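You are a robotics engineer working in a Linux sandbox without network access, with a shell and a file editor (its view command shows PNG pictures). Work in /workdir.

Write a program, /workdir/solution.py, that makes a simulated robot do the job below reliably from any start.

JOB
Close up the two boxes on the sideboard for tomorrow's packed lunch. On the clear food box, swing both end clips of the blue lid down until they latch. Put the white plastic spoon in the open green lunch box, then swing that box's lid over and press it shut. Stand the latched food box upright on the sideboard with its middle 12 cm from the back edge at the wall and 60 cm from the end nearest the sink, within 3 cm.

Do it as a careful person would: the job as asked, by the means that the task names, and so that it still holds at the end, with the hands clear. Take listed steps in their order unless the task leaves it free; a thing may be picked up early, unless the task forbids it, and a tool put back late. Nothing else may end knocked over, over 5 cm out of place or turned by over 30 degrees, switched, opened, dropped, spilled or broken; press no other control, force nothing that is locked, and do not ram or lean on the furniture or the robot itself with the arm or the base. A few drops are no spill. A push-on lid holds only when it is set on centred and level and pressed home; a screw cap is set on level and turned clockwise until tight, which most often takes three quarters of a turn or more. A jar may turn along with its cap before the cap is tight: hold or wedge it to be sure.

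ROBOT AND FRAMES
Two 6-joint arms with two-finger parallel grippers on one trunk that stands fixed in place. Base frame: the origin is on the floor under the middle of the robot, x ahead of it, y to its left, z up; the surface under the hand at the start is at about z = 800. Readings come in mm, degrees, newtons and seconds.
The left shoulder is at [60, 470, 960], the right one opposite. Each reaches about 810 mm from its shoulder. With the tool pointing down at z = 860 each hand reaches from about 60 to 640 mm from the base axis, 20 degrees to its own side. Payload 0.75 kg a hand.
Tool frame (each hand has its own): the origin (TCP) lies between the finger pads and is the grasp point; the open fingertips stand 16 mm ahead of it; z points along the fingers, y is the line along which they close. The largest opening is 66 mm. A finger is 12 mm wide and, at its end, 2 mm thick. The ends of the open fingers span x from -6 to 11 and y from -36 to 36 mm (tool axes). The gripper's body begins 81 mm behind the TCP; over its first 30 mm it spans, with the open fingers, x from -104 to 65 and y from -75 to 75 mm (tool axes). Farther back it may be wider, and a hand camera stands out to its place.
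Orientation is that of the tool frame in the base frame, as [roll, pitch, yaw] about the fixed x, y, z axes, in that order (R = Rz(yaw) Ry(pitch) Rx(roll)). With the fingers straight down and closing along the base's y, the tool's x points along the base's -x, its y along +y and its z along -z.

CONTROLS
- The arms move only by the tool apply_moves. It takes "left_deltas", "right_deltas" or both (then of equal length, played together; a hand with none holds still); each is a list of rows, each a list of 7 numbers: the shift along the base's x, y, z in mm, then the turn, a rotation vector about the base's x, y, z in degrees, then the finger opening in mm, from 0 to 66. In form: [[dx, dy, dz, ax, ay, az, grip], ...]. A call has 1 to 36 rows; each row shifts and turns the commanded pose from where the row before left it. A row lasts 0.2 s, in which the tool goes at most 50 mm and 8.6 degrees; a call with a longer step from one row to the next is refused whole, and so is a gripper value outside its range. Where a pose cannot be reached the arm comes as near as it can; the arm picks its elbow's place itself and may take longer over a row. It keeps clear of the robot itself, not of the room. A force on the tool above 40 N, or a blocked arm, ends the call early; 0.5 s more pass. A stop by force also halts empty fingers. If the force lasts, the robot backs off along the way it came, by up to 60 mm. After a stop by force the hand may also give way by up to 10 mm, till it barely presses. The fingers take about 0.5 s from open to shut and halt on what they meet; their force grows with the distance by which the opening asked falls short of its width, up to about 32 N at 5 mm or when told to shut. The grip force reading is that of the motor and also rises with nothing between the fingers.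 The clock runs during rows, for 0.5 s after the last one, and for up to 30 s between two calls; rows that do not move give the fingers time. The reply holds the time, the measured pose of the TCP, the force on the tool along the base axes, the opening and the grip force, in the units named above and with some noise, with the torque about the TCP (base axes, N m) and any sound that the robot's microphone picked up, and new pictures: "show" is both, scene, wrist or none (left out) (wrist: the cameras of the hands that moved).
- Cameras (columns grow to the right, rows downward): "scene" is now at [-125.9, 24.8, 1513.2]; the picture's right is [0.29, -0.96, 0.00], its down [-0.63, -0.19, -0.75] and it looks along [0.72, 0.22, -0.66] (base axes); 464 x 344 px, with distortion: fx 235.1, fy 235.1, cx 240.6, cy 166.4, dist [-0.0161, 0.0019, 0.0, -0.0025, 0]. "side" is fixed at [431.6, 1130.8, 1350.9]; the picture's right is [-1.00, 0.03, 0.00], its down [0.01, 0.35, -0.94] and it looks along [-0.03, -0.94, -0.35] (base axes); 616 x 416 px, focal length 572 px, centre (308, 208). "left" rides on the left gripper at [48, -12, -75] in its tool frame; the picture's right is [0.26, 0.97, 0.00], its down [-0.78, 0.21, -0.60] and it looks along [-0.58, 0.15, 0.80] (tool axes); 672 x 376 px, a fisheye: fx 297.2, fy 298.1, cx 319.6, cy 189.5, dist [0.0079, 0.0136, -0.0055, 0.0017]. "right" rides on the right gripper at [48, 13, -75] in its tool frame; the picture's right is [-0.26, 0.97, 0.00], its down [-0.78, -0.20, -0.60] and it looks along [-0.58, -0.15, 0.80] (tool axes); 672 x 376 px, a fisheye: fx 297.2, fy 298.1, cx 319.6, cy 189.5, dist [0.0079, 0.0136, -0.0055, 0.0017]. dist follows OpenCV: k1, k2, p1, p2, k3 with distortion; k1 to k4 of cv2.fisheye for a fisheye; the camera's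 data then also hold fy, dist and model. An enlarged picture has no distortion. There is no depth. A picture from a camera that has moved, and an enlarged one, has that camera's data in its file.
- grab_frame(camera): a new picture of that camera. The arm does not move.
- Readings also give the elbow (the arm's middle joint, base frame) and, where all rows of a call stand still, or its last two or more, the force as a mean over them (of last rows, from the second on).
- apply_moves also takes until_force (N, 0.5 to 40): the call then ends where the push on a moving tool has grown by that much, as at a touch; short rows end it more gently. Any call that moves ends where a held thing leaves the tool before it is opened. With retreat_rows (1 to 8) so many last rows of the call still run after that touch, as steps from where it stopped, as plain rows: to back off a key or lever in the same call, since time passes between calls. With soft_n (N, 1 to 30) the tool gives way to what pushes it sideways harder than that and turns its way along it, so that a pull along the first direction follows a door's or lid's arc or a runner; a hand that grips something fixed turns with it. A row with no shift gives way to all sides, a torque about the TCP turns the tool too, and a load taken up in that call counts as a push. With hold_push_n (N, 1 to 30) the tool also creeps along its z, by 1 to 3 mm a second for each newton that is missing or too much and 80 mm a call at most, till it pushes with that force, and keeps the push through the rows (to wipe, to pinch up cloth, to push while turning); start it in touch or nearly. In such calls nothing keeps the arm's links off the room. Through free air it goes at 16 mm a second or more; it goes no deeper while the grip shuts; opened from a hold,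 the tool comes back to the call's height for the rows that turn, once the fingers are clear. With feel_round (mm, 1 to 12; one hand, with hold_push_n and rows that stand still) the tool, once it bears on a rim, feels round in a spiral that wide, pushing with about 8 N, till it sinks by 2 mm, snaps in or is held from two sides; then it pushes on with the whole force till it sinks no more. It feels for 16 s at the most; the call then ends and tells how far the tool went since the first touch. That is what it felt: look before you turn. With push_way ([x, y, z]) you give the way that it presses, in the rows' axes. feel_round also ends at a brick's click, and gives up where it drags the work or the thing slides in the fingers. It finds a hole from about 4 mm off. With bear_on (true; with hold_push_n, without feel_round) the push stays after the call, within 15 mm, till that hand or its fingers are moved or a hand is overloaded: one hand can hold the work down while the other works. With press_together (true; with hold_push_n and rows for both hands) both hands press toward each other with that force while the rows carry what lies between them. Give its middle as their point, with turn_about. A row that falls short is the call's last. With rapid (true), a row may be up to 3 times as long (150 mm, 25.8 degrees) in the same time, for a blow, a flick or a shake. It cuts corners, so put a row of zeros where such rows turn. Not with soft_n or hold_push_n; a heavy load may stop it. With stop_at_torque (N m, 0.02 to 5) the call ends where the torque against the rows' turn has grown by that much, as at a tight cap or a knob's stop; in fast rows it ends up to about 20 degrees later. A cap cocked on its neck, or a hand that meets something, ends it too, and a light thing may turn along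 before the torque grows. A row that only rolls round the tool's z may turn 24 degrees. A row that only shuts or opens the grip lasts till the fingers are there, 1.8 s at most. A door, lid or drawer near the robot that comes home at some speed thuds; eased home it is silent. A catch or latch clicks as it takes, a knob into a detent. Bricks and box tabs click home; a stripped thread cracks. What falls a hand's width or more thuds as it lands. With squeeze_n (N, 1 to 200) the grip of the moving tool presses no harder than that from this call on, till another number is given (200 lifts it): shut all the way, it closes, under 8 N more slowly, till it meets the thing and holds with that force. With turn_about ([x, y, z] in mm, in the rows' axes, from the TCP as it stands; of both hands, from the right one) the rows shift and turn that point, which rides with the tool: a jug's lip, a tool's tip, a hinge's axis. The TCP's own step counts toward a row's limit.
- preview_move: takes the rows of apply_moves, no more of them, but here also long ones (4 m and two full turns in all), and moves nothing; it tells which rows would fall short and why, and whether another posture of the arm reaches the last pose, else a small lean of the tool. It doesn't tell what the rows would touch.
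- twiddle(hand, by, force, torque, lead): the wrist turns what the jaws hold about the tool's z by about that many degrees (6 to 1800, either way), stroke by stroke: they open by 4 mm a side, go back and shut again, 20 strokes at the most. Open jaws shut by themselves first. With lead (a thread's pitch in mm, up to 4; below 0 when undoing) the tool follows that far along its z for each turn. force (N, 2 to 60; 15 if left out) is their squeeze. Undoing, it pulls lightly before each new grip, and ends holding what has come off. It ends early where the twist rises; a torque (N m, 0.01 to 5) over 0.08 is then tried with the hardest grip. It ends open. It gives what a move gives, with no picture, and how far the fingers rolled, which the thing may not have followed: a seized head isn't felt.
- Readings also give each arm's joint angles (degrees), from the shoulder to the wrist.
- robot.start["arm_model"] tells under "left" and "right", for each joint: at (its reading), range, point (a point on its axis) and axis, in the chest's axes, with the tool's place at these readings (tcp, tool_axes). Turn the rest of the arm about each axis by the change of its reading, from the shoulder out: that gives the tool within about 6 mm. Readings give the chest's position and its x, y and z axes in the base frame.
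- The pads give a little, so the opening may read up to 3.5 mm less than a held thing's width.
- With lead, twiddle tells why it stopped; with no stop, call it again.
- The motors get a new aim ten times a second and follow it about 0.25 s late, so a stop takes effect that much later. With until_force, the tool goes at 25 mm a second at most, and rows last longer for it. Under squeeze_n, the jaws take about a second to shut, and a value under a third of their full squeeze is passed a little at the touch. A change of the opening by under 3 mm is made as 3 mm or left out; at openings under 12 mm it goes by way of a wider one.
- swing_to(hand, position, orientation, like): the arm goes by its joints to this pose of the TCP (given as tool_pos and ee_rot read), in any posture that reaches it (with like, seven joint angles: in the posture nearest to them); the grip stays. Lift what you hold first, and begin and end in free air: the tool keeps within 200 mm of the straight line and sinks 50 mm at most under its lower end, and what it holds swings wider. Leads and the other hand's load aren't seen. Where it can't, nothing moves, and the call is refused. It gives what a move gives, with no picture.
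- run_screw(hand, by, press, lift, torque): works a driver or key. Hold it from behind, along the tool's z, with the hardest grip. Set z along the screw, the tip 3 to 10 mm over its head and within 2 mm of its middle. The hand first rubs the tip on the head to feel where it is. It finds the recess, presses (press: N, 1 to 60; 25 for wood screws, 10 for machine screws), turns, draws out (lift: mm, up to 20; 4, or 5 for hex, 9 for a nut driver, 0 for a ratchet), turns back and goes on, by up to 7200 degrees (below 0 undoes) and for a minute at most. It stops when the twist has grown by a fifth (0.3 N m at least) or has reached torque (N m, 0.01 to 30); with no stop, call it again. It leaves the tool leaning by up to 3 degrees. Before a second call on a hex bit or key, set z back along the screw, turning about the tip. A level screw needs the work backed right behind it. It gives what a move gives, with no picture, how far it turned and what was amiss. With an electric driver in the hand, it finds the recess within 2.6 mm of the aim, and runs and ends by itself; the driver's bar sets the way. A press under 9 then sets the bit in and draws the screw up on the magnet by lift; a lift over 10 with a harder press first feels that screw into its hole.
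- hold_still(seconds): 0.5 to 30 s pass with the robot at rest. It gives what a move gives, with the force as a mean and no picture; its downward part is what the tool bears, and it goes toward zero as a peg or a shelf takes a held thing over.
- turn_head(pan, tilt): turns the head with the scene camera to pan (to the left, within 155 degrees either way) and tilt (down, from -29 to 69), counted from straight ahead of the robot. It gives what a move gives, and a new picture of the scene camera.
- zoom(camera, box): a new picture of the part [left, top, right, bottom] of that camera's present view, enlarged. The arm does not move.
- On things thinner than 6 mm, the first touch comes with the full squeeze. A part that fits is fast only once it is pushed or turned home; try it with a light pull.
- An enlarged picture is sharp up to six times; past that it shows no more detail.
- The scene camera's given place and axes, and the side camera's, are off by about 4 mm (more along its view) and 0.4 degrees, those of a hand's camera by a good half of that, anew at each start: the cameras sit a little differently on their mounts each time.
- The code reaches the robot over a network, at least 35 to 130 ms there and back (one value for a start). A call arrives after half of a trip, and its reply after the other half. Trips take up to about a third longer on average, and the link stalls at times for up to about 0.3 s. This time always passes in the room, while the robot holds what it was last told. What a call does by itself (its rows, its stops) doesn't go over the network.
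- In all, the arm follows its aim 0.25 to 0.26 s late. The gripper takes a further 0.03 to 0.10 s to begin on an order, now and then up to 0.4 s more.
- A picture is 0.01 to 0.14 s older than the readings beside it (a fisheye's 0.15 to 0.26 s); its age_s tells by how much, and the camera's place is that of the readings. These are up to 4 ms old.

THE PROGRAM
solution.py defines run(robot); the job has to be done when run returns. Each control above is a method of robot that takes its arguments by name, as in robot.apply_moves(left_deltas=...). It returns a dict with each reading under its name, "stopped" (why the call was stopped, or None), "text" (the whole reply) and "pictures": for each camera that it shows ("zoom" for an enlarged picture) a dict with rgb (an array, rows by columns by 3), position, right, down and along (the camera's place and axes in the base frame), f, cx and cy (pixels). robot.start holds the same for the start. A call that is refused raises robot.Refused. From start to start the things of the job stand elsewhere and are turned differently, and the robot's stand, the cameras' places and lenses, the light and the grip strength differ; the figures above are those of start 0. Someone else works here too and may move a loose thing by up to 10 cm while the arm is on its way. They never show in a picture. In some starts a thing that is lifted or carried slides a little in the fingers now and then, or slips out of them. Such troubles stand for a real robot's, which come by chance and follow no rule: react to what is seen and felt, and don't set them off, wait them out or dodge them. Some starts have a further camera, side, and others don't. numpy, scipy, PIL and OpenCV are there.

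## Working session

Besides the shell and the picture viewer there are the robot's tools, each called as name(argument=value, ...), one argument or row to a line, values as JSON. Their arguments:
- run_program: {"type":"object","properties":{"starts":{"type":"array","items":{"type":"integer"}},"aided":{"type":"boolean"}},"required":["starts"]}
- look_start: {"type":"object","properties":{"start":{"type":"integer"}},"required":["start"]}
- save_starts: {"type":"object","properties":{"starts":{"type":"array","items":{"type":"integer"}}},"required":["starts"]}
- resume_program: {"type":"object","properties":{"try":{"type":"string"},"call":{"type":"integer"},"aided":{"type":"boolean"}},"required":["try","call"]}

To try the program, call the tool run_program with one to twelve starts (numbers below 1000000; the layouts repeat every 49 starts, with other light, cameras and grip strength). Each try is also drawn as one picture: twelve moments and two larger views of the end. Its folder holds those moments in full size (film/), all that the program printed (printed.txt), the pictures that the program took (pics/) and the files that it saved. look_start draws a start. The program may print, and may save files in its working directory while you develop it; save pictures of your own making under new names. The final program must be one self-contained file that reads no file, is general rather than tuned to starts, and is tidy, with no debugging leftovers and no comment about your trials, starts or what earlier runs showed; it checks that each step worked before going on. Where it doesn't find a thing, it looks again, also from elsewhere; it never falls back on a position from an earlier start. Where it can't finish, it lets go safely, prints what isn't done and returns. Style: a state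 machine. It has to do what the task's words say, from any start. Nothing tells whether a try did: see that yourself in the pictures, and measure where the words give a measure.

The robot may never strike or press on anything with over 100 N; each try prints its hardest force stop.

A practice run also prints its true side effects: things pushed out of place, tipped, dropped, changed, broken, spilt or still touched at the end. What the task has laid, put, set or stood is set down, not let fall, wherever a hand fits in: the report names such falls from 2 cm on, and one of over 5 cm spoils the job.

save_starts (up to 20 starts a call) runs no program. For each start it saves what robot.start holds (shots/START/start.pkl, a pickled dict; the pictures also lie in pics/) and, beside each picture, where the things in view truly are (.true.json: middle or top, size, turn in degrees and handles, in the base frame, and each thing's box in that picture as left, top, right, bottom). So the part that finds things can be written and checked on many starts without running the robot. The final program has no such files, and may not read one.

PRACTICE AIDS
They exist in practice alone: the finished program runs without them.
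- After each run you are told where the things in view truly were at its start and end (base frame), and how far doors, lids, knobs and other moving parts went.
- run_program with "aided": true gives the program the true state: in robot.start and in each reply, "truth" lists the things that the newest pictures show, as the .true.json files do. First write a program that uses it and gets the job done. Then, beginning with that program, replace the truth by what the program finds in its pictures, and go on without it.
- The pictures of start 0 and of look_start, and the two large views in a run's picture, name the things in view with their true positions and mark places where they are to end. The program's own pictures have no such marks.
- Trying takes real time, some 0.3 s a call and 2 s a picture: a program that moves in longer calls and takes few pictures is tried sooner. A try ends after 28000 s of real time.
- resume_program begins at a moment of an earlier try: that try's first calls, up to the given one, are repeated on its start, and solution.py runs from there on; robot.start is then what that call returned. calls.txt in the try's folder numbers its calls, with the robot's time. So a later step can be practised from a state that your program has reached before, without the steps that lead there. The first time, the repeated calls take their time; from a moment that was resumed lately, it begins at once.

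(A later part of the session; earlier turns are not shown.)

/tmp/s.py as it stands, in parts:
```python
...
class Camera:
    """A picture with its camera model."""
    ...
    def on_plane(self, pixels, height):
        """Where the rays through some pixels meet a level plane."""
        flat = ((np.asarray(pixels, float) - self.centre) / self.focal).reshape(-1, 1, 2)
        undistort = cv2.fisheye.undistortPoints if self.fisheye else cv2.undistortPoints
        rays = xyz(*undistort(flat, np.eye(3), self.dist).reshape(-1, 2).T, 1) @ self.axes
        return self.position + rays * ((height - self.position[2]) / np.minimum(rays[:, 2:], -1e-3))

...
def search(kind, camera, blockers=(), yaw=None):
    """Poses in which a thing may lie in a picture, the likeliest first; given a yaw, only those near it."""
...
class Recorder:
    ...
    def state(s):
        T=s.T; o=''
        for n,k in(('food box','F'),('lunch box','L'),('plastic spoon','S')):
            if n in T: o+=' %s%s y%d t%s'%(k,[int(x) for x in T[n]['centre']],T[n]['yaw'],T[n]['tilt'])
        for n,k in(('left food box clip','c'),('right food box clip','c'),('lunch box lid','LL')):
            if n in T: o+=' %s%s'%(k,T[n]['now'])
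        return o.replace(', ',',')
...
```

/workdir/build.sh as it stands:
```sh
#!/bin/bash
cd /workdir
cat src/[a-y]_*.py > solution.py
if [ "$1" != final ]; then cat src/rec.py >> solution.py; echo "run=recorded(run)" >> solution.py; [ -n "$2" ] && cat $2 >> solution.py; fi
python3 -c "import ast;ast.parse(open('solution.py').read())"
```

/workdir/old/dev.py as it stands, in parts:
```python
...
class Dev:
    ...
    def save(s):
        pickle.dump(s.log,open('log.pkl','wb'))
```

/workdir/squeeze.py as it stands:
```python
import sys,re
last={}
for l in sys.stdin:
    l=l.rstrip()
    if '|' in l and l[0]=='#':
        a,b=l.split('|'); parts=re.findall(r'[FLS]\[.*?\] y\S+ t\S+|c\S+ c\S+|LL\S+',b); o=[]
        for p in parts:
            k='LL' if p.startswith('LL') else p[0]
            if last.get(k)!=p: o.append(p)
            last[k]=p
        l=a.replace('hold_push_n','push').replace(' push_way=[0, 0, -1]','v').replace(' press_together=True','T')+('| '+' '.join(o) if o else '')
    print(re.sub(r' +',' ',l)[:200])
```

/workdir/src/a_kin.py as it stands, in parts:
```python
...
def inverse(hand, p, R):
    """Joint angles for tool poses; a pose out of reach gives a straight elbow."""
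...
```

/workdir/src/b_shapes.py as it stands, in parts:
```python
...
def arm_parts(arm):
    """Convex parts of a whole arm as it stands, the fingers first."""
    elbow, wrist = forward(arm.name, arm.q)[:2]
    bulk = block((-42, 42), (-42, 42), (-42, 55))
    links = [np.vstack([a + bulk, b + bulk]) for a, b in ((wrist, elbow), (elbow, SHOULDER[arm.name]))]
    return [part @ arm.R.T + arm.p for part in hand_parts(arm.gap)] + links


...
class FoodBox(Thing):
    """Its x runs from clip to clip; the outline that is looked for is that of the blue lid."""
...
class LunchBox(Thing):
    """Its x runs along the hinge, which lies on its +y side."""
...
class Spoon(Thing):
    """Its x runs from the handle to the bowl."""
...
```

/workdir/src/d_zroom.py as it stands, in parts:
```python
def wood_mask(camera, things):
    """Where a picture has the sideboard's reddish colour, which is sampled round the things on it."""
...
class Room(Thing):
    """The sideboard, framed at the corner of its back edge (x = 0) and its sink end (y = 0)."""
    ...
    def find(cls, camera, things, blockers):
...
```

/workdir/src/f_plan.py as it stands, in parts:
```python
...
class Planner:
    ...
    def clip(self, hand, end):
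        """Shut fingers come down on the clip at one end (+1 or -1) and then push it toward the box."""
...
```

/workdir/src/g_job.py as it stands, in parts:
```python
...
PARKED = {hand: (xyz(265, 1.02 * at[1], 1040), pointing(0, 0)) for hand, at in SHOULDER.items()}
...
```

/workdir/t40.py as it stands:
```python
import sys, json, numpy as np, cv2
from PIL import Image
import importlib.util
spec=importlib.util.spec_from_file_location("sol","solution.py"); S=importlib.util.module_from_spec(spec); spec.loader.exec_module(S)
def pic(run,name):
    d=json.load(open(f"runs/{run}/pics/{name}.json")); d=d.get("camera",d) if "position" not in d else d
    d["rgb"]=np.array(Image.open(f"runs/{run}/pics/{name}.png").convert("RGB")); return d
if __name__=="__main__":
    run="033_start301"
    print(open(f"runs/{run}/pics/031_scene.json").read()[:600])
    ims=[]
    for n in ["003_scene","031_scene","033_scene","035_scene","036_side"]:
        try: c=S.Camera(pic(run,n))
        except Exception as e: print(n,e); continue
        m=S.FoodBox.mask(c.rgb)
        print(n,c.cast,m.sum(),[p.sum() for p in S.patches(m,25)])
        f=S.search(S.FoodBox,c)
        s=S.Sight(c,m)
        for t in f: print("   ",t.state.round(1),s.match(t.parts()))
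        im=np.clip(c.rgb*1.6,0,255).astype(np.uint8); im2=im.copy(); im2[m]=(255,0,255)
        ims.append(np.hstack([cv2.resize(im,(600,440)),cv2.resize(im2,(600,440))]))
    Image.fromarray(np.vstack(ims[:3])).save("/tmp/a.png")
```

```bash
cd /workdir && cat > t41.py <<'E'
from t40 import *
run="033_start301"
c=S.Camera(pic(run,"003_scene")); z=S.Camera(pic(run,"006_zoom"),c.cast)
things=[S.FoodBox([442.5,-71.1,90.1,100,100]),S.LunchBox([553,163,-179,105]),S.Spoon([364,388,-2])]
ims=[]
for cam in (c,z):
    r=S.Room.find(cam,things,[])
    print(r and r.state)
    m=S.wood_mask(cam,things)
    im=np.clip(cam.rgb*1.8,0,255).astype(np.uint8); im2=im.copy(); im2[m]=(255,0,255)
    ims.append(np.hstack([cv2.resize(im,(660,490)),cv2.resize(im2,(660,490))]))
Image.fromarray(np.vstack(ims)).save("/tmp/a.png")
E
python3 t41.py; ls runs/033_start301/pics | head -20
```

```text
[ 6.87465168e+02  5.40242089e+02 -4.21546315e-01]
None
000_left.json
000_left.png
000_right.json
000_right.png
000_scene.json
000_scene.png
000_side.json
000_side.png
002_scene.json
002_scene.png
003_scene.json
003_scene.png
004_zoom.json
004_zoom.png
005_zoom.json
005_zoom.png
006_zoom.json
006_zoom.png
009_left.json
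009_left.png
```

View /tmp/a.png

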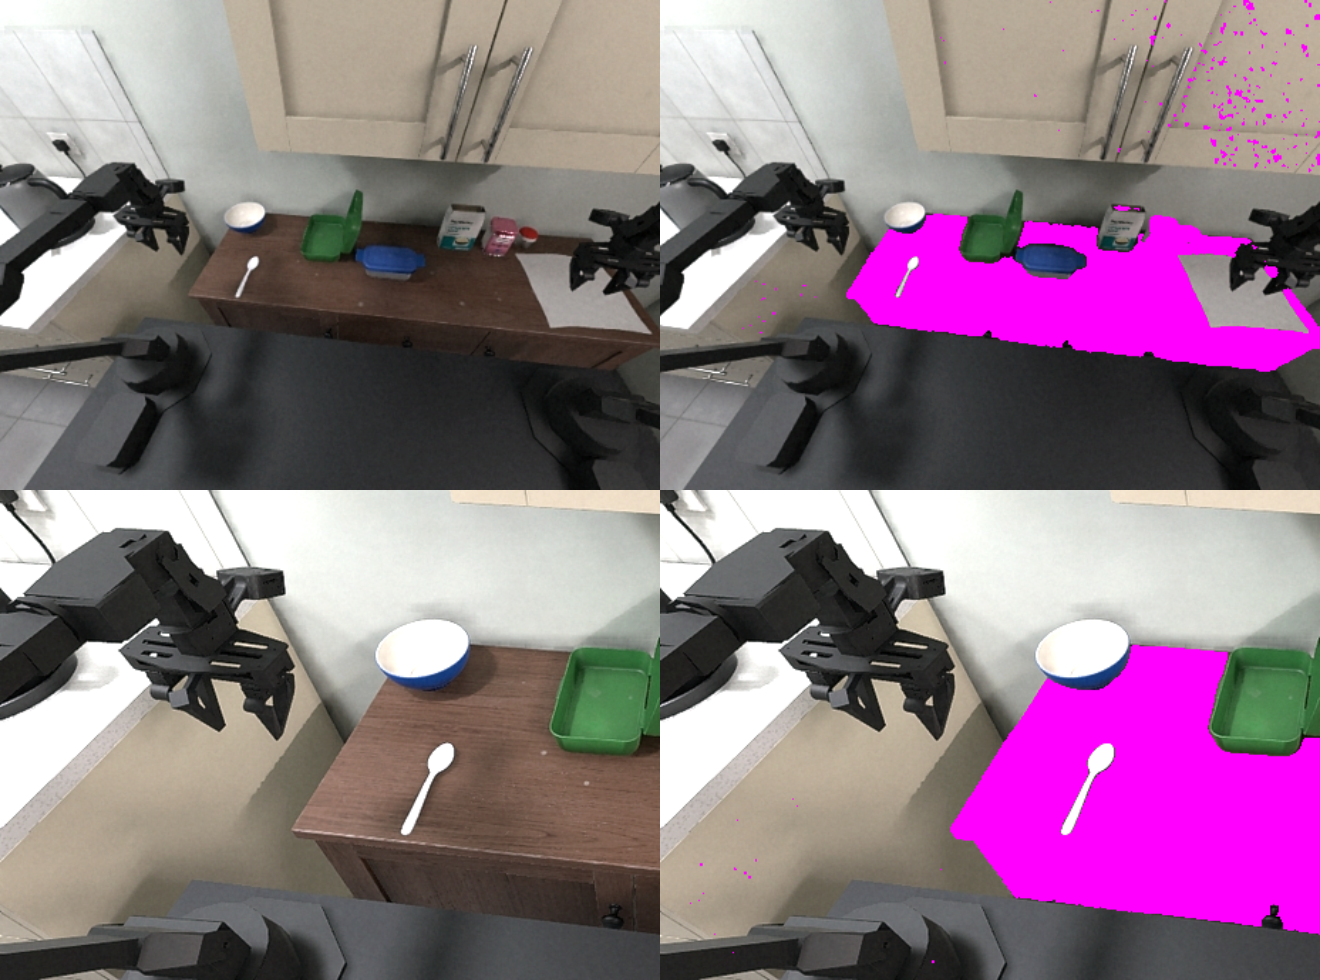

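```bash
cd /workdir && ls runs/033_start301 runs/033_start301/pics | head -40; cat runs/033_start301/pics/006_zoom.json; echo; cat runs/033_start301/pics/005_zoom.json; echo; cat runs/033_start301/pics/004_zoom.json; echo; sed -n 1,60p replay.py; cat src/rec.py
```

```text
runs/033_start301:
calls.txt
film
film.png
pics
printed.txt
solution.py

runs/033_start301/pics:
000_left.json
000_left.png
000_right.json
000_right.png
000_scene.json
000_scene.png
000_side.json
000_side.png
002_scene.json
002_scene.png
003_scene.json
003_scene.png
004_zoom.json
004_zoom.png
005_zoom.json
005_zoom.png
006_zoom.json
006_zoom.png
009_left.json
009_left.png
010_right.json
010_right.png
012_left.json
012_left.png
013_right.json
013_right.png
031_scene.json
031_scene.png
032_scene.json
032_scene.png
033_scene.json
{"position": [-125.4, 10.1, 1508.3], "right": [0.122, -0.9925, 0.0], "down": [-0.7003, -0.0861, -0.7086], "along": [0.7033, 0.0865, -0.7056], "f": 430.3, "cx": 453.5, "cy": 148.2, "age_s": 0.022}
{"position": [-125.4, 10.1, 1508.3], "right": [0.122, -0.9925, 0.0], "down": [-0.7003, -0.0861, -0.7086], "along": [0.7033, 0.0865, -0.7056], "f": 1038.4, "cx": 273.5, "cy": 223.3, "age_s": 0.019}
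{"position": [-125.4, 10.1, 1508.3], "right": [0.122, -0.9925, 0.0], "down": [-0.7003, -0.0861, -0.7086], "along": [0.7033, 0.0865, -0.7056], "f": 1128.7, "cx": 33.3, "cy": 83.0, "age_s": 0.049}
"""Replay a run's replies through the solution.py that made it; gives G (its globals) and job at the end or at call N."""
import pickle,sys,io,contextlib,numpy as np
np.set_printoptions(suppress=True,precision=1,linewidth=200)
class Stop(BaseException): pass
def replay(run,upto=10**9,src=None):
    log=pickle.load(open(run+'/log.pkl','rb')); G={'__name__':'sol'}
    import types; m=types.ModuleType('sol'); sys.modules['sol']=m; G=m.__dict__
    exec(compile(open(src or run+'/solution.py').read(),'sol','exec'),G)
    class Fake:
        start=log[0][1]; n=0
        class Refused(Exception): pass
        def __getattr__(s,name):
            def g(**kw):
                s.n+=1
                if s.n>=len(log) or s.n>upto: raise Stop
                assert log[s.n][0][0]==name,(s.n,name,log[s.n][0][0])
                return log[s.n][1]
            return g
    job=G['Job'](Fake())
    with contextlib.redirect_stdout(io.StringIO()):
        try: job.run()
        except Stop: pass
    return G,job,log

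import pickle, sys, traceback
class Recorder:
    def __init__(s, robot):
        s.robot=robot; s.start=robot.start; s.Refused=robot.Refused; s.log=[(('start',{}),dict(robot.start))]; s.T={}; s.n=0; s.take(robot.start); s.verbose=True
    def take(s,r):
        for t in r.get('truth',[]) or []:
            if t['name']=='lid' and t['size'][0]<100: continue
            s.T[t['name']]=t
    def state(s):
        T=s.T; o=''
        for n,k in(('food box','F'),('lunch box','L'),('plastic spoon','S')):
            if n in T: o+=' %s%s y%d t%s'%(k,[int(x) for x in T[n]['centre']],T[n]['yaw'],T[n]['tilt'])
        for n,k in(('left food box clip','c'),('right food box clip','c'),('lunch box lid','LL')):
            if n in T: o+=' %s%s'%(k,T[n]['now'])
        return o.replace(', ',',')
    def __getattr__(s,name):
        f=getattr(s.robot,name)
        def g(**kw):
            s.n+=1; r=f(**kw); s.take(r); s.log.append(((name,kw),dict(r)))
            if name in('apply_moves','hold_still'):
                o='#%d t%.0f'%(s.n,r['t'])
                for h in('left','right'):
                    if h+'_deltas' in kw: o+=' %s%d %s F%s g%.0f'%(h[0],len(kw[h+'_deltas']),[round(x) for x in r[h+'_tool_pos']],[round(x) for x in r[h+'_force']],r[h+'_finger_gap'])
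                print(o.replace(', ',','),*[f'{k}={v}' for k,v in kw.items() if 'deltas' not in k],'|'+s.state())
                for line in r['text'].split('\n'):
                    if line.strip() and not line.startswith(('left_','right_','t:','chest','head','left joints','right joints','stops so far')): print('   !',line[:200])
            else: print('#%d'%s.n,name,kw)
            return r
        return g
def recorded(main):
    def run(robot):
        out=sys.stdout; sys.stdout=open('out.txt','w',buffering=1); R=Recorder(robot)
        np.set_printoptions(suppress=True,precision=1,linewidth=200)
        A=[]; old=Job.align
        def align(self,arm,thing,*a,**k):
            rec=dict(start=arm.error.copy(),thing=(type(thing).__name__,thing.state),hand=arm.name,p=arm.p,R=arm.R,held=[self.load.points@arm.R.T+arm.p] if self.load else [])
            n=R.n+1
            try: return old(self,arm,thing,*a,**k)
            finally:
                if n<len(R.log):
                    pic=R.log[n][1]['pictures'][arm.name]; rec.update(n=n,pic=pic,error=arm.error.copy(),blockers=self.blockers(Camera(pic)),q=arm.q); A.append(rec)
        Job.align=align
        try: main(R)
        except Exception: traceback.print_exc(file=sys.stdout); print(traceback.format_exc()[-600:],file=out)
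        finally:
            pickle.dump(R.log,open('log.pkl','wb')); pickle.dump(A,open('aligns.pkl','wb')); sys.stdout=out
    return run
```

```bash
cd /workdir && cat > t41.py <<'E'
from t40 import *
run="033_start301"
c=S.Camera(pic(run,"003_scene"))
class A: pass
bl=[]
for h,(p,R) in S.PARKED.items():
    a=A(); a.name=h; a.p=p; a.R=R; a.q=S.inverse(h,p,R); a.gap=66; bl+=S.arm_parts(a)
for n in ("004_zoom","005_zoom","006_zoom"):
    z=S.Camera(pic(run,n),c.cast); print(n,z.on_plane([[0,0],[464,344],[232,172]],800).round())
things=[S.FoodBox([442.5,-71.1,90.1,100,100]),S.LunchBox([553,163,-179,105]),S.Spoon([364,388,-2])]
for th in (things,things[:2]):
    r=S.Room.find(c,th,bl); print(r and r.state)
    if r:
        r2=S.Room.find(z,th,bl); print(' zoom',r2 and r2.state)
print([ (t.state.round(),) for t in S.search(S.Spoon,c,bl)])
E
python3 t41.py
```

```text
004_zoom [[ 689.  142.  800.]
 [ 354. -244.  800.]
 [ 497.  -78.  800.]]
005_zoom [[927. 479. 800.]
 [454. -85. 800.]
 [649. 148. 800.]]
006_zoom [[1127. 1794.  800.]
 [ 142.   26.  800.]
 [ 447.  574.  800.]]
[ 6.87465168e+02  5.40242089e+02 -4.21546315e-01]
 zoom None
[ 6.89064376e+02  8.96830205e+02 -9.21903921e-02]
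 zoom [1.10300000e+03 8.98000000e+02 2.83185574e-15]
[]
```

```bash
cd /workdir && ./build.sh && grep -c Recorder solution.py; cat brief.py; cat show.sh
```

```text
2
"""One compact block per run: states, trouble, sounds, and the true end."""
import sys,glob,re,pickle,numpy as np
for d in sorted(sum([glob.glob('/workdir/runs/'+a+'*') for a in sys.argv[1:]],[])):
    o=[]; st=None; first=None; prev=''
    for l in open(d+'/out.txt'):
        l=l.strip()
        if l.startswith('=='): o.append(l[3:].replace('latch_clips','LATCH').replace('take_spoon','TAKE').replace('lay_spoon','LAY').replace('swing_lid','SWING').replace('press_lid','PRESS').replace('stand_food_box','STAND').replace('survey','S'))
        elif l.startswith('#'):
            prev=l
            if '|' in l and 'F[' in l.split('|')[1]: st=l.split('|')[1]; first=first or st
        elif l.startswith('!'):
            m=re.search(r'hold_push_n=(\d+)',prev); n=prev.split()[0]
            t=l[2:].replace('heard: ','').replace('the force on the tool passed its limit at','F').replace('(the readings are from after the stop); the commanded pose is now the measured one','').replace('stopped in row','stop')
            o.append('<%s%s %s>'%(n,'p'+m.group(1) if m else '',t[:90].strip()))
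        elif l.startswith(('Looking','Not done','The job','make room','off','push','Traceback','File','*')) or 'Error' in l: o.append('['+re.sub(r' +',' ',l.replace('np.float64',''))[:110]+']')
    print(d.split('/')[-1],' '.join(o)); 
    if st: print('    ',first,'\n    ',st)
#!/bin/bash
# show.sh RUNDIR_PREFIX [from-pattern]
for d in /workdir/runs/$1*; do echo "##### $d"; grep -v "zoom\|grab_frame" $d/out.txt | sed -n "/${2:-.}/,\$p" | python3 /workdir/squeeze.py; done
```

```bash
cd /workdir && ls shots | wc -l; ls shots | sort -n | tr '\n' ' '; echo; ls shots/0 shots/0/pics; ls *.py; grep -l "Room" t*.py; ls runs | wc -l; ls -d runs/*/ | wc -l; ls runs/*/log.pkl | wc -l; nproc; free -g | head -2
```

```text
37
0 1 2 3 4 5 6 7 8 9 10 11 12 13 14 15 16 17 18 19 20 21 22 24 25 26 27 29 30 31 32 33 35 36 37 38 39 
shots/0:
pics
start.pkl

shots/0/pics:
000_left.json
000_left.png
000_left.true.json
000_right.json
000_right.png
000_right.true.json
000_scene.json
000_scene.png
000_scene.true.json
000_side.json
000_side.png
000_side.true.json
aligns.py
av.py
brief.py
coll.py
ds.py
exp1.py
exp2.py
exp3.py
exp4.py
fit0.py
fit1.py
grip0.py
lib.py
mont.py
replay.py
solution.py
squeeze.py
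t1.py
t10.py
t11.py
t12.py
t13.py
t14.py
t15.py
t16.py
t17.py
t18.py
t19.py
t2.py
t20.py
t21.py
t22.py
t23.py
t24.py
t25.py
t26.py
t27.py
t28.py
t29.py
t3.py
t30.py
t31.py
t32.py
t33.py
t34.py
t35.py
t4.py
t40.py
t41.py
t5.py
t6.py
t7.py
t8.py
t9.py
tab.py
tab2.py
t31.py
t33.py
t41.py
t6.py
t7.py
128
128
97
2
               total        used        free      shared  buff/cache   available
Mem:               3           0           3           0           0           3
```

save_starts(
  starts=[1000,1001,1002,1003,1004,1005,1006,1007,1008,1009,1010,1011,1012,1013,1014,1015,1016,1017,1018,301],
)

```text
shots/1000: start.pkl, pics/000_scene.true.json, pics/000_right.true.json, pics/000_left.true.json, pics/000_side.true.json
start 1001: the simulator could not run this start; take another
shots/1002: start.pkl, pics/000_scene.true.json, pics/000_right.true.json, pics/000_left.true.json, pics/000_side.true.json
shots/1003: start.pkl, pics/000_scene.true.json, pics/000_right.true.json, pics/000_left.true.json, pics/000_side.true.json
shots/1004: start.pkl, pics/000_scene.true.json, pics/000_right.true.json, pics/000_left.true.json, pics/000_side.true.json
shots/1005: start.pkl, pics/000_scene.true.json, pics/000_right.true.json, pics/000_left.true.json, pics/000_side.true.json
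shots/1006: start.pkl, pics/000_scene.true.json, pics/000_right.true.json, pics/000_left.true.json, pics/000_side.true.json
shots/1007: start.pkl, pics/000_scene.true.json, pics/000_right.true.json, pics/000_left.true.json, pics/000_side.true.json
shots/1008: start.pkl, pics/000_scene.true.json, pics/000_right.true.json, pics/000_left.true.json, pics/000_side.true.json
shots/1009: start.pkl, pics/000_scene.true.json, pics/000_right.true.json, pics/000_left.true.json, pics/000_side.true.json
shots/1010: start.pkl, pics/000_scene.true.json, pics/000_right.true.json, pics/000_left.true.json, pics/000_side.true.json
shots/1011: start.pkl, pics/000_scene.true.json, pics/000_right.true.json, pics/000_left.true.json, pics/000_side.true.json
shots/1012: start.pkl, pics/000_scene.true.json, pics/000_right.true.json, pics/000_left.true.json, pics/000_side.true.json
shots/1013: start.pkl, pics/000_scene.true.json, pics/000_right.true.json, pics/000_left.true.json, pics/000_side.true.json
shots/1014: start.pkl, pics/000_scene.true.json, pics/000_right.true.json, pics/000_left.true.json, pics/000_side.true.json
shots/1015: start.pkl, pics/000_scene.true.json, pics/000_right.true.json, pics/000_left.true.json, pics/000_side.true.json
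shots/1016: start.pkl, pics/000_scene.true.json, pics/000_right.true.json, pics/000_left.true.json, pics/000_side.true.json
shots/1017: start.pkl, pics/000_scene.true.json, pics/000_right.true.json, pics/000_left.true.json, pics/000_side.true.json
shots/1018: start.pkl, pics/000_scene.true.json, pics/000_right.true.json, pics/000_left.true.json, pics/000_side.true.json
shots/301: start.pkl, pics/000_scene.true.json, pics/000_right.true.json, pics/000_left.true.json, pics/000_side.true.json
```

run_program(
  starts=[356],
  aided=true,
)

```text
start 356: the program ran to its end; ended at 254 s after 121 calls; force stops 1, the hardest at 40 N; side effects: none; picture: runs/035_start356/film.png
truly, at the start (base frame, mm): left food box clip middle [550.0, -267.0, 863.0], turned to 100.0 degrees (shut 0.0, open 100.0); right food box clip middle [550.0, -73.0, 863.0], turned to 100.0 degrees (shut 0.0, open 100.0); plastic spoon middle [455.0, 92.0, 806.0], turned 118.0 degrees; lunch box middle [654.0, 73.0, 821.0], turned 152.0 degrees; lunch box lid middle [601.0, -25.0, 910.0], turned to 105.0 degrees (shut 0.0, open 105.0); food box middle [550.0, -170.0, 830.0], turned 90.0 degrees; sideboard top top [588.0, -250.0, 800.0], turned -90.0 degrees; lid middle [550.0, -170.0, 859.0], turned 90.0 degrees
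truly, at the end (base frame, mm): left food box clip middle [677.0, -230.0, 852.0], turned to 0.0 degrees (shut 0.0, open 100.0); right food box clip middle [674.0, -60.0, 852.0], turned to 0.0 degrees (shut 0.0, open 100.0); plastic spoon middle [651.0, 79.0, 810.0], turned 12.0 degrees; lunch box middle [660.0, 73.0, 822.0], turned 163.0 degrees; lunch box lid middle [661.0, 76.0, 867.0], turned to -0.0 degrees (shut 0.0, open 105.0); food box middle [675.0, -145.0, 830.0], turned 91.0 degrees; sideboard top top [588.0, -250.0, 800.0], turned -90.0 degrees; kettle switch middle [401.0, 853.0, 948.0], turned to 0.0 degrees (shut 0.0, open 14.0)
truly, parts that move: left food box clip turns from 0 (shut) to 100 (open) degrees: 100 at the start, -0 to 100 on the way, 0 at the end; right food box clip turns from 0 (shut) to 100 (open) degrees: 100 at the start, -0 to 100 on the way, 0 at the end; lunch box lid turns from 0 (shut) to 105 (open) degrees: 105 at the start, -0 to 105 on the way, -0 at the end; kettle switch turns from 0 (shut) to 14 (open) degrees: 0 at the start, 0 to 0 on the way, 0 at the end; top sideboard drawer slides from 0 (shut) to 308 (open) mm: 0 at the start, 0 to 0 on the way, 0 at the end; left sideboard door turns from 0 (shut) to 108 (open) degrees: 0 at the start, 0 to 0 on the way, 0 at the end
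```

save_starts(
  starts=[1020,1021,1022,1023,1024,1025,1026,1027,1028,1029,1030,1031,1032,1033,1034,1035,1036,1037,1038,1039],
)

```text
shots/1020: start.pkl, pics/000_scene.true.json, pics/000_right.true.json, pics/000_left.true.json, pics/000_side.true.json
shots/1021: start.pkl, pics/000_scene.true.json, pics/000_right.true.json, pics/000_left.true.json, pics/000_side.true.json
shots/1022: start.pkl, pics/000_scene.true.json, pics/000_right.true.json, pics/000_left.true.json, pics/000_side.true.json
shots/1023: start.pkl, pics/000_scene.true.json, pics/000_right.true.json, pics/000_left.true.json, pics/000_side.true.json
shots/1024: start.pkl, pics/000_scene.true.json, pics/000_right.true.json, pics/000_left.true.json, pics/000_side.true.json
shots/1025: start.pkl, pics/000_scene.true.json, pics/000_right.true.json, pics/000_left.true.json, pics/000_side.true.json
shots/1026: start.pkl, pics/000_scene.true.json, pics/000_right.true.json, pics/000_left.true.json, pics/000_side.true.json
shots/1027: start.pkl, pics/000_scene.true.json, pics/000_right.true.json, pics/000_left.true.json, pics/000_side.true.json
shots/1028: start.pkl, pics/000_scene.true.json, pics/000_right.true.json, pics/000_left.true.json, pics/000_side.true.json
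shots/1029: start.pkl, pics/000_scene.true.json, pics/000_right.true.json, pics/000_left.true.json, pics/000_side.true.json
shots/1030: start.pkl, pics/000_scene.true.json, pics/000_right.true.json, pics/000_left.true.json, pics/000_side.true.json
shots/1031: start.pkl, pics/000_scene.true.json, pics/000_right.true.json, pics/000_left.true.json, pics/000_side.true.json
shots/1032: start.pkl, pics/000_scene.true.json, pics/000_right.true.json, pics/000_left.true.json, pics/000_side.true.json
shots/1033: start.pkl, pics/000_scene.true.json, pics/000_right.true.json, pics/000_left.true.json, pics/000_side.true.json
shots/1034: start.pkl, pics/000_scene.true.json, pics/000_right.true.json, pics/000_left.true.json, pics/000_side.true.json
shots/1035: start.pkl, pics/000_scene.true.json, pics/000_right.true.json, pics/000_left.true.json, pics/000_side.true.json
shots/1036: start.pkl, pics/000_scene.true.json, pics/000_right.true.json, pics/000_left.true.json, pics/000_side.true.json
shots/1037: start.pkl, pics/000_scene.true.json, pics/000_right.true.json, pics/000_left.true.json, pics/000_side.true.json
shots/1038: start.pkl, pics/000_scene.true.json, pics/000_right.true.json, pics/000_left.true.json, pics/000_side.true.json
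shots/1039: start.pkl, pics/000_scene.true.json, pics/000_right.true.json, pics/000_left.true.json, pics/000_side.true.json
```

save_starts(
  starts=[1040,1041,1042,1043,1044,1045,1046,1047,1048,1049,1050,1051,1052,1053,1054,1055,1056,1057,1058,1059],
)

```text
shots/1040: start.pkl, pics/000_scene.true.json, pics/000_right.true.json, pics/000_left.true.json, pics/000_side.true.json
shots/1041: start.pkl, pics/000_scene.true.json, pics/000_right.true.json, pics/000_left.true.json, pics/000_side.true.json
shots/1042: start.pkl, pics/000_scene.true.json, pics/000_right.true.json, pics/000_left.true.json, pics/000_side.true.json
shots/1043: start.pkl, pics/000_scene.true.json, pics/000_right.true.json, pics/000_left.true.json, pics/000_side.true.json
shots/1044: start.pkl, pics/000_scene.true.json, pics/000_right.true.json, pics/000_left.true.json, pics/000_side.true.json
shots/1045: start.pkl, pics/000_scene.true.json, pics/000_right.true.json, pics/000_left.true.json, pics/000_side.true.json
shots/1046: start.pkl, pics/000_scene.true.json, pics/000_right.true.json, pics/000_left.true.json, pics/000_side.true.json
shots/1047: start.pkl, pics/000_scene.true.json, pics/000_right.true.json, pics/000_left.true.json, pics/000_side.true.json
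shots/1048: start.pkl, pics/000_scene.true.json, pics/000_right.true.json, pics/000_left.true.json, pics/000_side.true.json
shots/1049: start.pkl, pics/000_scene.true.json, pics/000_right.true.json, pics/000_left.true.json, pics/000_side.true.json
shots/1050: start.pkl, pics/000_scene.true.json, pics/000_right.true.json, pics/000_left.true.json, pics/000_side.true.json
shots/1051: start.pkl, pics/000_scene.true.json, pics/000_right.true.json, pics/000_left.true.json, pics/000_side.true.json
shots/1052: start.pkl, pics/000_scene.true.json, pics/000_right.true.json, pics/000_left.true.json, pics/000_side.true.json
shots/1053: start.pkl, pics/000_scene.true.json, pics/000_right.true.json, pics/000_left.true.json, pics/000_side.true.json
shots/1054: start.pkl, pics/000_scene.true.json, pics/000_right.true.json, pics/000_left.true.json, pics/000_side.true.json
shots/1055: start.pkl, pics/000_scene.true.json, pics/000_right.true.json, pics/000_left.true.json, pics/000_side.true.json
shots/1056: start.pkl, pics/000_scene.true.json, pics/000_right.true.json, pics/000_left.true.json, pics/000_side.true.json
shots/1057: start.pkl, pics/000_scene.true.json, pics/000_right.true.json, pics/000_left.true.json, pics/000_side.true.json
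shots/1058: start.pkl, pics/000_scene.true.json, pics/000_right.true.json, pics/000_left.true.json, pics/000_side.true.json
shots/1059: start.pkl, pics/000_scene.true.json, pics/000_right.true.json, pics/000_left.true.json, pics/000_side.true.json
```

```bash
cd /workdir; python3 brief.py 035; grep -n -B6 -A8 "stop" runs/035_start356/out.txt | grep -v "zoom\|grab_frame" | cut -c1-220 | head -60; sed -n 60,122p runs/033_start356/calls.txt | tr '\n' ';'
```

```text
035_start356 <#36 click, click> <#61 stop 5 (left hand): F 40 N> <#87p12 click> [The job is done.]
      F[550,-170,830] y90 t0 L[654,73,821] y152 t0 S[455,92,806] y118 t0 c100.0 c100.0 LL105.0 
      F[675,-145,830] y91 t0 L[660,73,822] y163 t0 S[651,79,810] y12 t0 c0.0 c0.0 LL-0.0
58-#57 t114 l6 [627,75,890] F[-33,18,-2] g9 | F[461,-86,830] y91 t0 L[675,67,821] y159 t0 S[657,79,887] y10 t22 c0.0 c0.0 LL105.0
60-#59 t115 l5 [631,75,856] F[8,-5,6] g9 | F[461,-86,830] y91 t0 L[675,67,821] y159 t0 S[661,79,853] y11 t22 c0.0 c0.0 LL105.0
61-#60 t117 l4 [631,75,849] F[-1,1,-2] g9 | F[461,-86,830] y91 t0 L[675,67,821] y159 t0 S[661,80,846] y11 t21 c0.0 c0.0 LL105.0
62-#61 t118 l5 [628,77,840] F[-27,16,-1] g9 | F[461,-86,830] y91 t0 L[675,67,821] y159 t0 S[658,81,836] y11 t21 c0.0 c0.0 LL105.0
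63:   ! stopped in row 5 (left hand): the force on the tool passed its limit at 40 N (the readings are from after the stop); the commanded pose is now the measured one
64-#62 t120 l5 [633,74,832] F[13,-6,5] g9 | F[461,-86,830] y91 t0 L[675,67,821] y159 t0 S[664,78,830] y12 t23 c0.0 c0.0 LL105.0
65-#63 t122 l3 [633,74,832] F[-27,17,1] g20 | F[461,-86,830] y91 t0 L[675,67,821] y159 t0 S[667,73,810] y8 t0 c0.0 c0.0 LL105.0
66-#64 t124 l8 [634,73,896] F[-8,4,-1] g20 | F[461,-86,830] y91 t0 L[675,67,821] y159 t0 S[667,73,810] y8 t0 c0.0 c0.0 LL105.0
67-#65 t126 l8 [629,119,931] F[33,-21,1] g66 | F[461,-86,830] y91 t0 L[675,67,821] y159 t0 S[667,73,810] y8 t0 c0.0 c0.0 LL105.0
69-#67 t133 l28 [288,464,1067] F[12,-2,6] g66 | F[461,-86,830] y91 t0 L[675,67,821] y159 t0 S[667,73,810] y8 t0 c0.0 c0.0 LL105.0
70-#68 turn_head {'pan': 7, 'tilt': 45}
60 110.7 s grab_frame;61 112.1 s apply_moves;62 116.6 s apply_moves;63 121.4 s apply_moves;64 126.3 s apply_moves;65 137.8 s apply_moves;66 140.5 s apply_moves;67 141.9 s turn_head;68 142.0 s grab_frame;69 142.4 s zoom;70 142.8 s zoom;71 155.1 s apply_moves;72 158.4 s apply_moves;73 158.5 s grab_frame;74 160.7 s apply_moves;75 160.8 s grab_frame;76 162.7 s apply_moves;77 164.2 s apply_moves;78 166.0 s apply_moves;79 167.4 s apply_moves;80 169.6 s apply_moves;81 171.9 s apply_moves;82 172.0 s grab_frame;83 179.3 s apply_moves;84 179.4 s grab_frame;85 179.9 s zoom;86 180.3 s zoom;87 189.4 s apply_moves;88 189.5 s grab_frame;89 191.8 s apply_moves;90 191.9 s grab_frame;91 193.8 s apply_moves;92 195.4 s apply_moves;93 202.4 s apply_moves;94 222.7 s apply_moves;95 222.8 s grab_frame;96 223.2 s zoom;97 223.6 s zoom;98 229.5 s apply_moves;99 229.6 s grab_frame;100 231.1 s apply_moves;101 231.2 s grab_frame;102 233.2 s apply_moves;103 236.1 s apply_moves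;104 237.9 s apply_moves;105 243.3 s apply_moves;106 243.4 s grab_frame;107 243.8 s zoom;108 244.3 s zoom;109 249.8 s apply_moves;110 249.9 s grab_frame;111 251.2 s apply_moves;112 251.3 s grab_frame;113 253.0 s apply_moves;114 254.4 s apply_moves;115 255.8 s apply_moves;116 257.8 s apply_moves;117 264.8 s apply_moves;118 266.8 s apply_moves;119 273.9 s apply_moves;120 274.0 s grab_frame;121 274.4 s zoom;122 274.8 s zoom;
```

View /workdir/runs/033_start356/film.png

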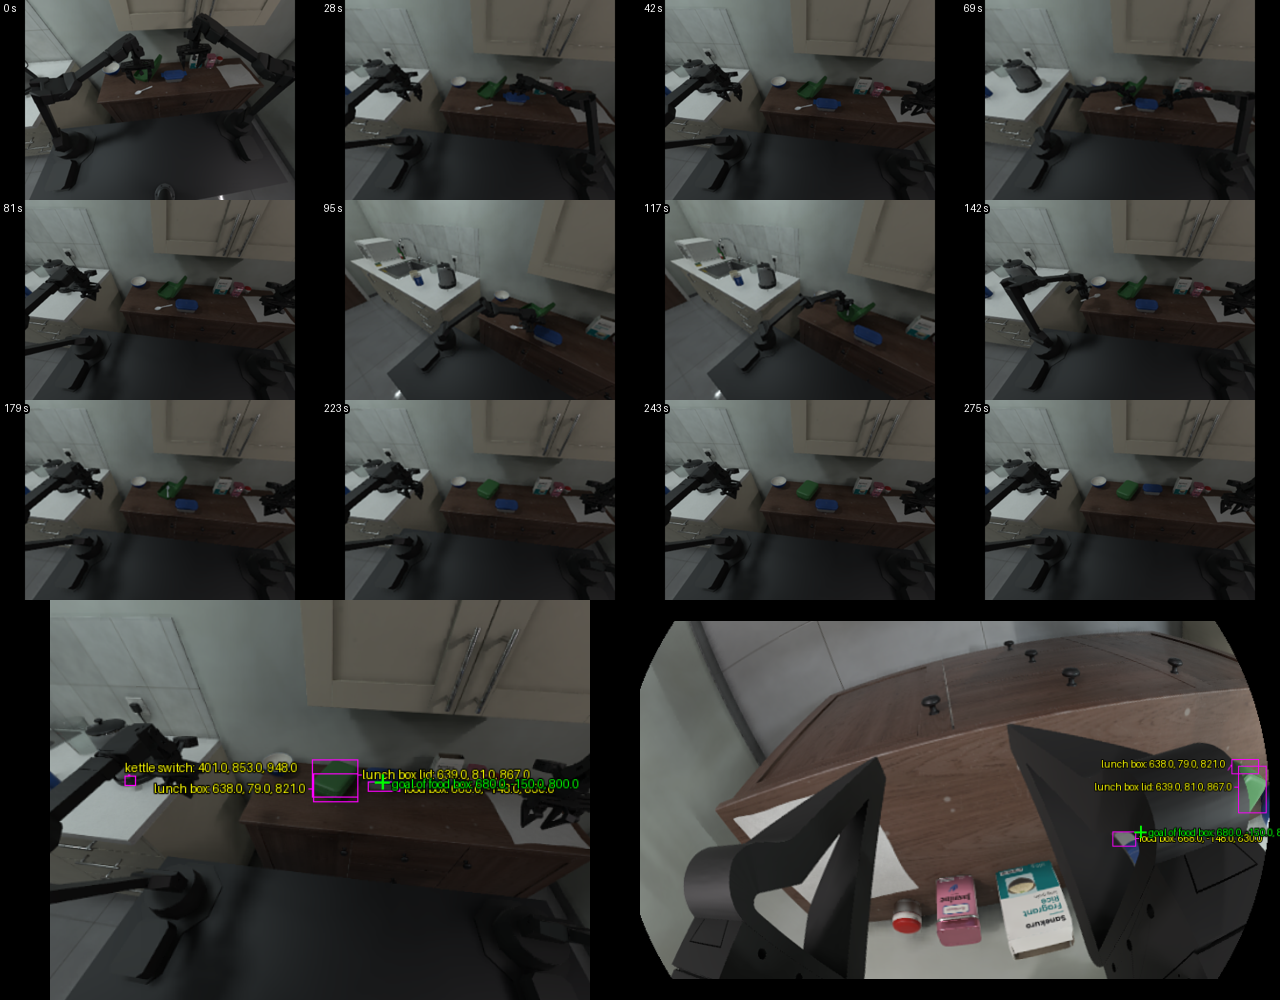

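```bash
cd /workdir && grep -v "zoom\|grab_frame" runs/035_start356/out.txt | cut -c1-200 | sed -n 1,45p
cat > t42.py <<'E'
import pickle,glob,numpy as np
np.set_printoptions(suppress=True,precision=1,linewidth=200)
rows=[]
for f in sorted(glob.glob('runs/*/log.pkl')):
    if f<'runs/018': continue
    log=pickle.load(open(f,'rb'))
    for (n,kw),r in log:
        if n=='apply_moves' and 'hold_push_n' not in kw:
            for h in('left','right'):
                if h+'_deltas' in kw and r[h+'_tool_pos'][2]>875:
                    q=r[h+'_joint angles']; rows.append((int(f.split('start')[1].split('/')[0]),q[3],np.linalg.norm(r[h+'_force']),q[5]))
    del log
R=np.array(rows); np.save('/tmp/ff.npy',R)
for a,b in((0,15),(15,17),(17,19),(19,21),(21,24),(24,27),(27,30),(30,35),(35,45),(45,60),(60,180)):
    m=(R[:,1]>=a)&(R[:,1]<b)
    if m.any(): print(a,b,m.sum(),np.percentile(R[m,2],[50,90,99,100]),R[m][R[m,2].argmax()])
E
python3 t42.py
```

```text
#1 t5 l20 [263,482,1044] F[-1,-1,4] g66 r20 [261,-483,1042] F[-2,2,6] g66 | F[550,-170,830] y90 t0 L[654,73,821] y152 t0 S[455,92,806] y118 t0 c100.0 c100.0 LL105.0
#2 turn_head {'pan': 7, 'tilt': 45}
#7 t26 r20 [486,-170,919] F[-8,-7,3] g50 | F[550,-170,830] y90 t0 L[654,73,821] y152 t0 S[455,92,806] y118 t0 c100.0 c100.0 LL105.0
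#9 t28 r7 [545,-168,940] F[-14,-10,-2] g50 | F[550,-170,830] y90 t0 L[654,73,821] y152 t0 S[455,92,806] y118 t0 c100.0 c100.0 LL105.0
#11 t30 r5 [552,-170,901] F[4,2,7] g50 | F[550,-170,830] y90 t0 L[654,73,821] y152 t0 S[455,92,806] y118 t0 c100.0 c100.0 LL105.0
#12 t31 r4 [553,-169,898] F[-20,-14,-1] g50 | F[550,-170,830] y90 t0 L[654,73,821] y152 t0 S[455,92,806] y118 t0 c100.0 c100.0 LL105.0
#13 t33 r4 [555,-168,900] F[-8,-5,1] g50 | F[550,-170,830] y90 t0 L[654,73,821] y152 t0 S[455,92,806] y118 t0 c100.0 c100.0 LL105.0
#14 t34 r4 [555,-169,895] F[3,3,6] g50 | F[550,-170,830] y90 t0 L[654,73,821] y152 t0 S[455,92,806] y118 t0 c100.0 c100.0 LL105.0
#15 t36 r7 [557,-169,883] F[5,5,10] g50 hold_push_n=7 push_way=[0, 0, -1] | F[552,-169,830] y91 t0 L[654,73,821] y152 t0 S[455,92,806] y118 t0 c100.0 c100.0 LL105.0
#16 t40 r18 [479,-88,883] F[-4,-7,10] g50 hold_push_n=7 push_way=[0, 0, -1] | F[477,-89,830] y91 t0 L[654,73,821] y152 t0 S[455,92,806] y118 t0 c100.0 c100.0 LL105.0
#17 t42 r7 [459,-88,915] F[0,-2,-10] g50 | F[470,-90,830] y90 t0 L[654,73,821] y152 t0 S[455,92,806] y118 t0 c100.0 c100.0 LL105.0
#18 t47 r22 [274,-482,1056] F[12,0,6] g50 | F[470,-90,830] y90 t0 L[654,73,821] y152 t0 S[455,92,806] y118 t0 c100.0 c100.0 LL105.0
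#22 t58 l22 [467,50,927] F[-18,13,2] g0 r22 [463,-206,906] F[-14,-5,3] g0 | F[470,-90,830] y90 t0 L[654,73,821] y152 t0 S[455,92,806] y118 t0 c100.0 c100.0 LL105.0
#25 t60 l5 [465,26,903] F[-16,13,1] g0 r5 [469,-205,910] F[0,-1,-9] g0 | F[470,-90,830] y90 t0 L[654,73,821] y152 t0 S[455,92,806] y118 t0 c100.0 c100.0 LL105.0
#28 t62 l6 [464,22,874] F[3,-1,6] g0 r6 [468,-201,886] F[5,0,5] g0 | F[470,-90,830] y90 t0 L[654,73,821] y152 t0 S[455,92,806] y118 t0 c100.0 c96.8 LL105.0
#29 t64 r5 [469,-199,881] F[-16,-4,1] g0 | F[470,-90,830] y90 t0 L[654,73,821] y152 t0 S[455,92,806] y118 t0 c85.0 c96.6 LL105.0
#30 t66 l6 [463,20,842] F[5,-3,6] g0 r6 [469,-201,852] F[4,2,5] g0 | F[471,-91,830] y90 t0 L[654,73,821] y152 t0 S[455,92,806] y118 t0 c24.8 c38.0 LL105.0
#31 t67 r4 [469,-200,848] F[-1,-2,5] g0 | F[471,-91,830] y90 t0 L[654,73,821] y152 t0 S[455,92,806] y118 t0 c24.8 c38.0 LL105.0
#32 t69 l5 [466,14,838] F[-21,16,3] g0 r5 [471,-190,851] F[-12,-6,4] g0 | F[472,-88,833] y90 t1 L[654,73,821] y152 t0 S[455,92,806] y118 t0 c10.7 c22.0 LL105.0
#33 t70 l4 [463,12,838] F[2,1,0] g0 r4 [470,-188,850] F[10,0,-1] g0 | F[470,-86,832] y90 t1 L[654,73,821] y152 t0 S[455,92,806] y118 t0 c9.9 c10.1 LL105.0
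#34 t72 l4 [460,10,837] F[-4,9,0] g0 r4 [469,-188,849] F[0,-6,-1] g0 | F[468,-87,831] y91 t1 L[654,73,821] y152 t0 S[455,92,806] y118 t0 c8.4 c8.8 LL105.0
#35 t73 l4 [459,10,837] F[-3,10,-1] g0 r4 [467,-186,848] F[10,-6,-1] g0 | F[466,-87,831] y91 t1 L[654,73,822] y152 t0 S[455,92,806] y118 t0 c1.3 c7.7 LL105.0
#36 t74 l4 [456,8,836] F[3,10,0] g0 r4 [465,-185,848] F[4,-10,-1] g0 | F[464,-86,831] y91 t1 L[652,72,822] y153 t0 S[455,92,806] y118 t0 c-0.0 c-0.0 LL105.0
   ! heard: click, click
#37 t76 l7 [456,31,826] F[21,-15,-8] g0 r7 [466,-207,845] F[15,6,-9] g0 | F[461,-86,830] y91 t0 L[651,72,822] y154 t0 S[455,92,806] y118 t0 c0.0 c0.0 LL105.0
#38 t79 l8 [467,30,906] F[-4,2,-8] g0 r8 [472,-210,914] F[-1,1,-10] g0 | F[461,-86,830] y91 t0 L[651,72,822] y154 t0 S[455,92,806] y118 t0 c0.0 c0.0 LL105.0
#39 t84 l24 [264,477,1052] F[12,-1,6] g0 r24 [272,-476,1053] F[13,0,4] g0 | F[461,-86,830] y91 t0 L[651,72,822] y154 t0 S[455,92,806] y118 t0 c0.0 c0.0 LL105.0
#43 turn_head {'pan': 32, 'tilt': 38}
#46 t93 l22 [411,100,897] F[-13,18,-2] g28 | F[461,-86,830] y91 t0 L[651,72,822] y154 t0 S[455,92,806] y118 t0 c0.0 c0.0 LL105.0
#48 t95 l7 [449,55,874] F[-18,25,-2] g28 | F[461,-86,830] y91 t0 L[651,72,822] y154 t0 S[455,92,806] y118 t0 c0.0 c0.0 LL105.0
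#50 t97 l5 [463,61,836] F[4,-7,6] g28 | F[461,-86,830] y91 t0 L[651,72,822] y154 t0 S[455,92,806] y118 t0 c0.0 c0.0 LL105.0
#51 t98 l4 [463,62,827] F[5,-6,6] g28 | F[461,-86,830] y91 t0 L[651,72,822] y154 t0 S[455,92,806] y118 t0 c0.0 c0.0 LL105.0
#52 t100 l7 [464,62,821] F[2,-3,11] g28 hold_push_n=3 push_way=[0, 0, -1] | F[461,-86,830] y91 t0 L[651,72,822] y154 t0 S[455,92,806] y118 t0 c0.0 c0.0 LL105.0
#53 t102 l3 [464,62,820] F[6,-8,7] g9 | F[461,-86,830] y91 t0 L[651,72,822] y154 t0 S[455,92,806] y118 t0 c0.0 c0.0 LL105.0
#54 t104 l7 [449,53,864] F[-2,4,-10] g9 | F[461,-86,830] y91 t0 L[651,72,822] y154 t0 S[439,82,850] y118 t1 c0.0 c0.0 LL105.0
#55 t112 l23 [662,82,913] F[9,-5,7] g9 | F[461,-86,830] y91 t0 L[675,67,821] y159 t0 S[695,91,915] y18 t36 c0.0 c0.0 LL105.0
#57 t114 l6 [627,75,890] F[-33,18,-2] g9 | F[461,-86,830] y91 t0 L[675,67,821] y159 t0 S[657,79,887] y10 t22 c0.0 c0.0 LL105.0
#59 t115 l5 [631,75,856] F[8,-5,6] g9 | F[461,-86,830] y91 t0 L[675,67,821] y159 t0 S[661,79,853] y11 t22 c0.0 c0.0 LL105.0
#60 t117 l4 [631,75,849] F[-1,1,-2] g9 | F[461,-86,830] y91 t0 L[675,67,821] y159 t0 S[661,80,846] y11 t21 c0.0 c0.0 LL105.0
#61 t118 l5 [628,77,840] F[-27,16,-1] g9 | F[461,-86,830] y91 t0 L[675,67,821] y159 t0 S[658,81,836] y11 t21 c0.0 c0.0 LL105.0
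   ! stopped in row 5 (left hand): the force on the tool passed its limit at 40 N (the readings are from after the stop); the commanded pose is now the measured one
#62 t120 l5 [633,74,832] F[13,-6,5] g9 | F[461,-86,830] y91 t0 L[675,67,821] y159 t0 S[664,78,830] y12 t23 c0.0 c0.0 LL105.0
#63 t122 l3 [633,74,832] F[-27,17,1] g20 | F[461,-86,830] y91 t0 L[675,67,821] y159 t0 S[667,73,810] y8 t0 c0.0 c0.0 LL105.0
#64 t124 l8 [634,73,896] F[-8,4,-1] g20 | F[461,-86,830] y91 t0 L[675,67,821] y159 t0 S[667,73,810] y8 t0 c0.0 c0.0 LL105.0
#65 t126 l8 [629,119,931] F[33,-21,1] g66 | F[461,-86,830] y91 t0 L[675,67,821] y159 t0 S[667,73,810] y8 t0 c0.0 c0.0 LL105.0
0 15 4 [7.2 8.7 8.9 8.9] [127.   13.1   8.9  56.4]
15 17 3 [14.2 17.7 18.4 18.5] [127.   16.1  18.5  64.5]
17 19 1 [21. 21. 21. 21.] [214.   18.1  21.   95.6]
19 21 1 [23.9 23.9 23.9 23.9] [127.   19.6  23.9  83.9]
21 24 2 [19.1 26.8 28.6 28.8] [235.   21.3  28.8  76.2]
24 27 1 [37. 37. 37. 37.] [356.   26.6  37.   62.5]
27 30 1 [31.2 31.2 31.2 31.2] [127.   29.9  31.2  89.1]
30 35 16 [32.8 34.9 35.9 36. ] [225.   31.5  36.   83.1]
35 45 113 [25.3 34.1 38.1 39.1] [356.   43.   39.1  57. ]
45 60 632 [23.9 30.6 34.5 36.3] [123.   47.1  36.3  38.9]
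60 180 2386 [12.2 20.  25.8 30.5] [214.   60.4  30.5  68.3]
```

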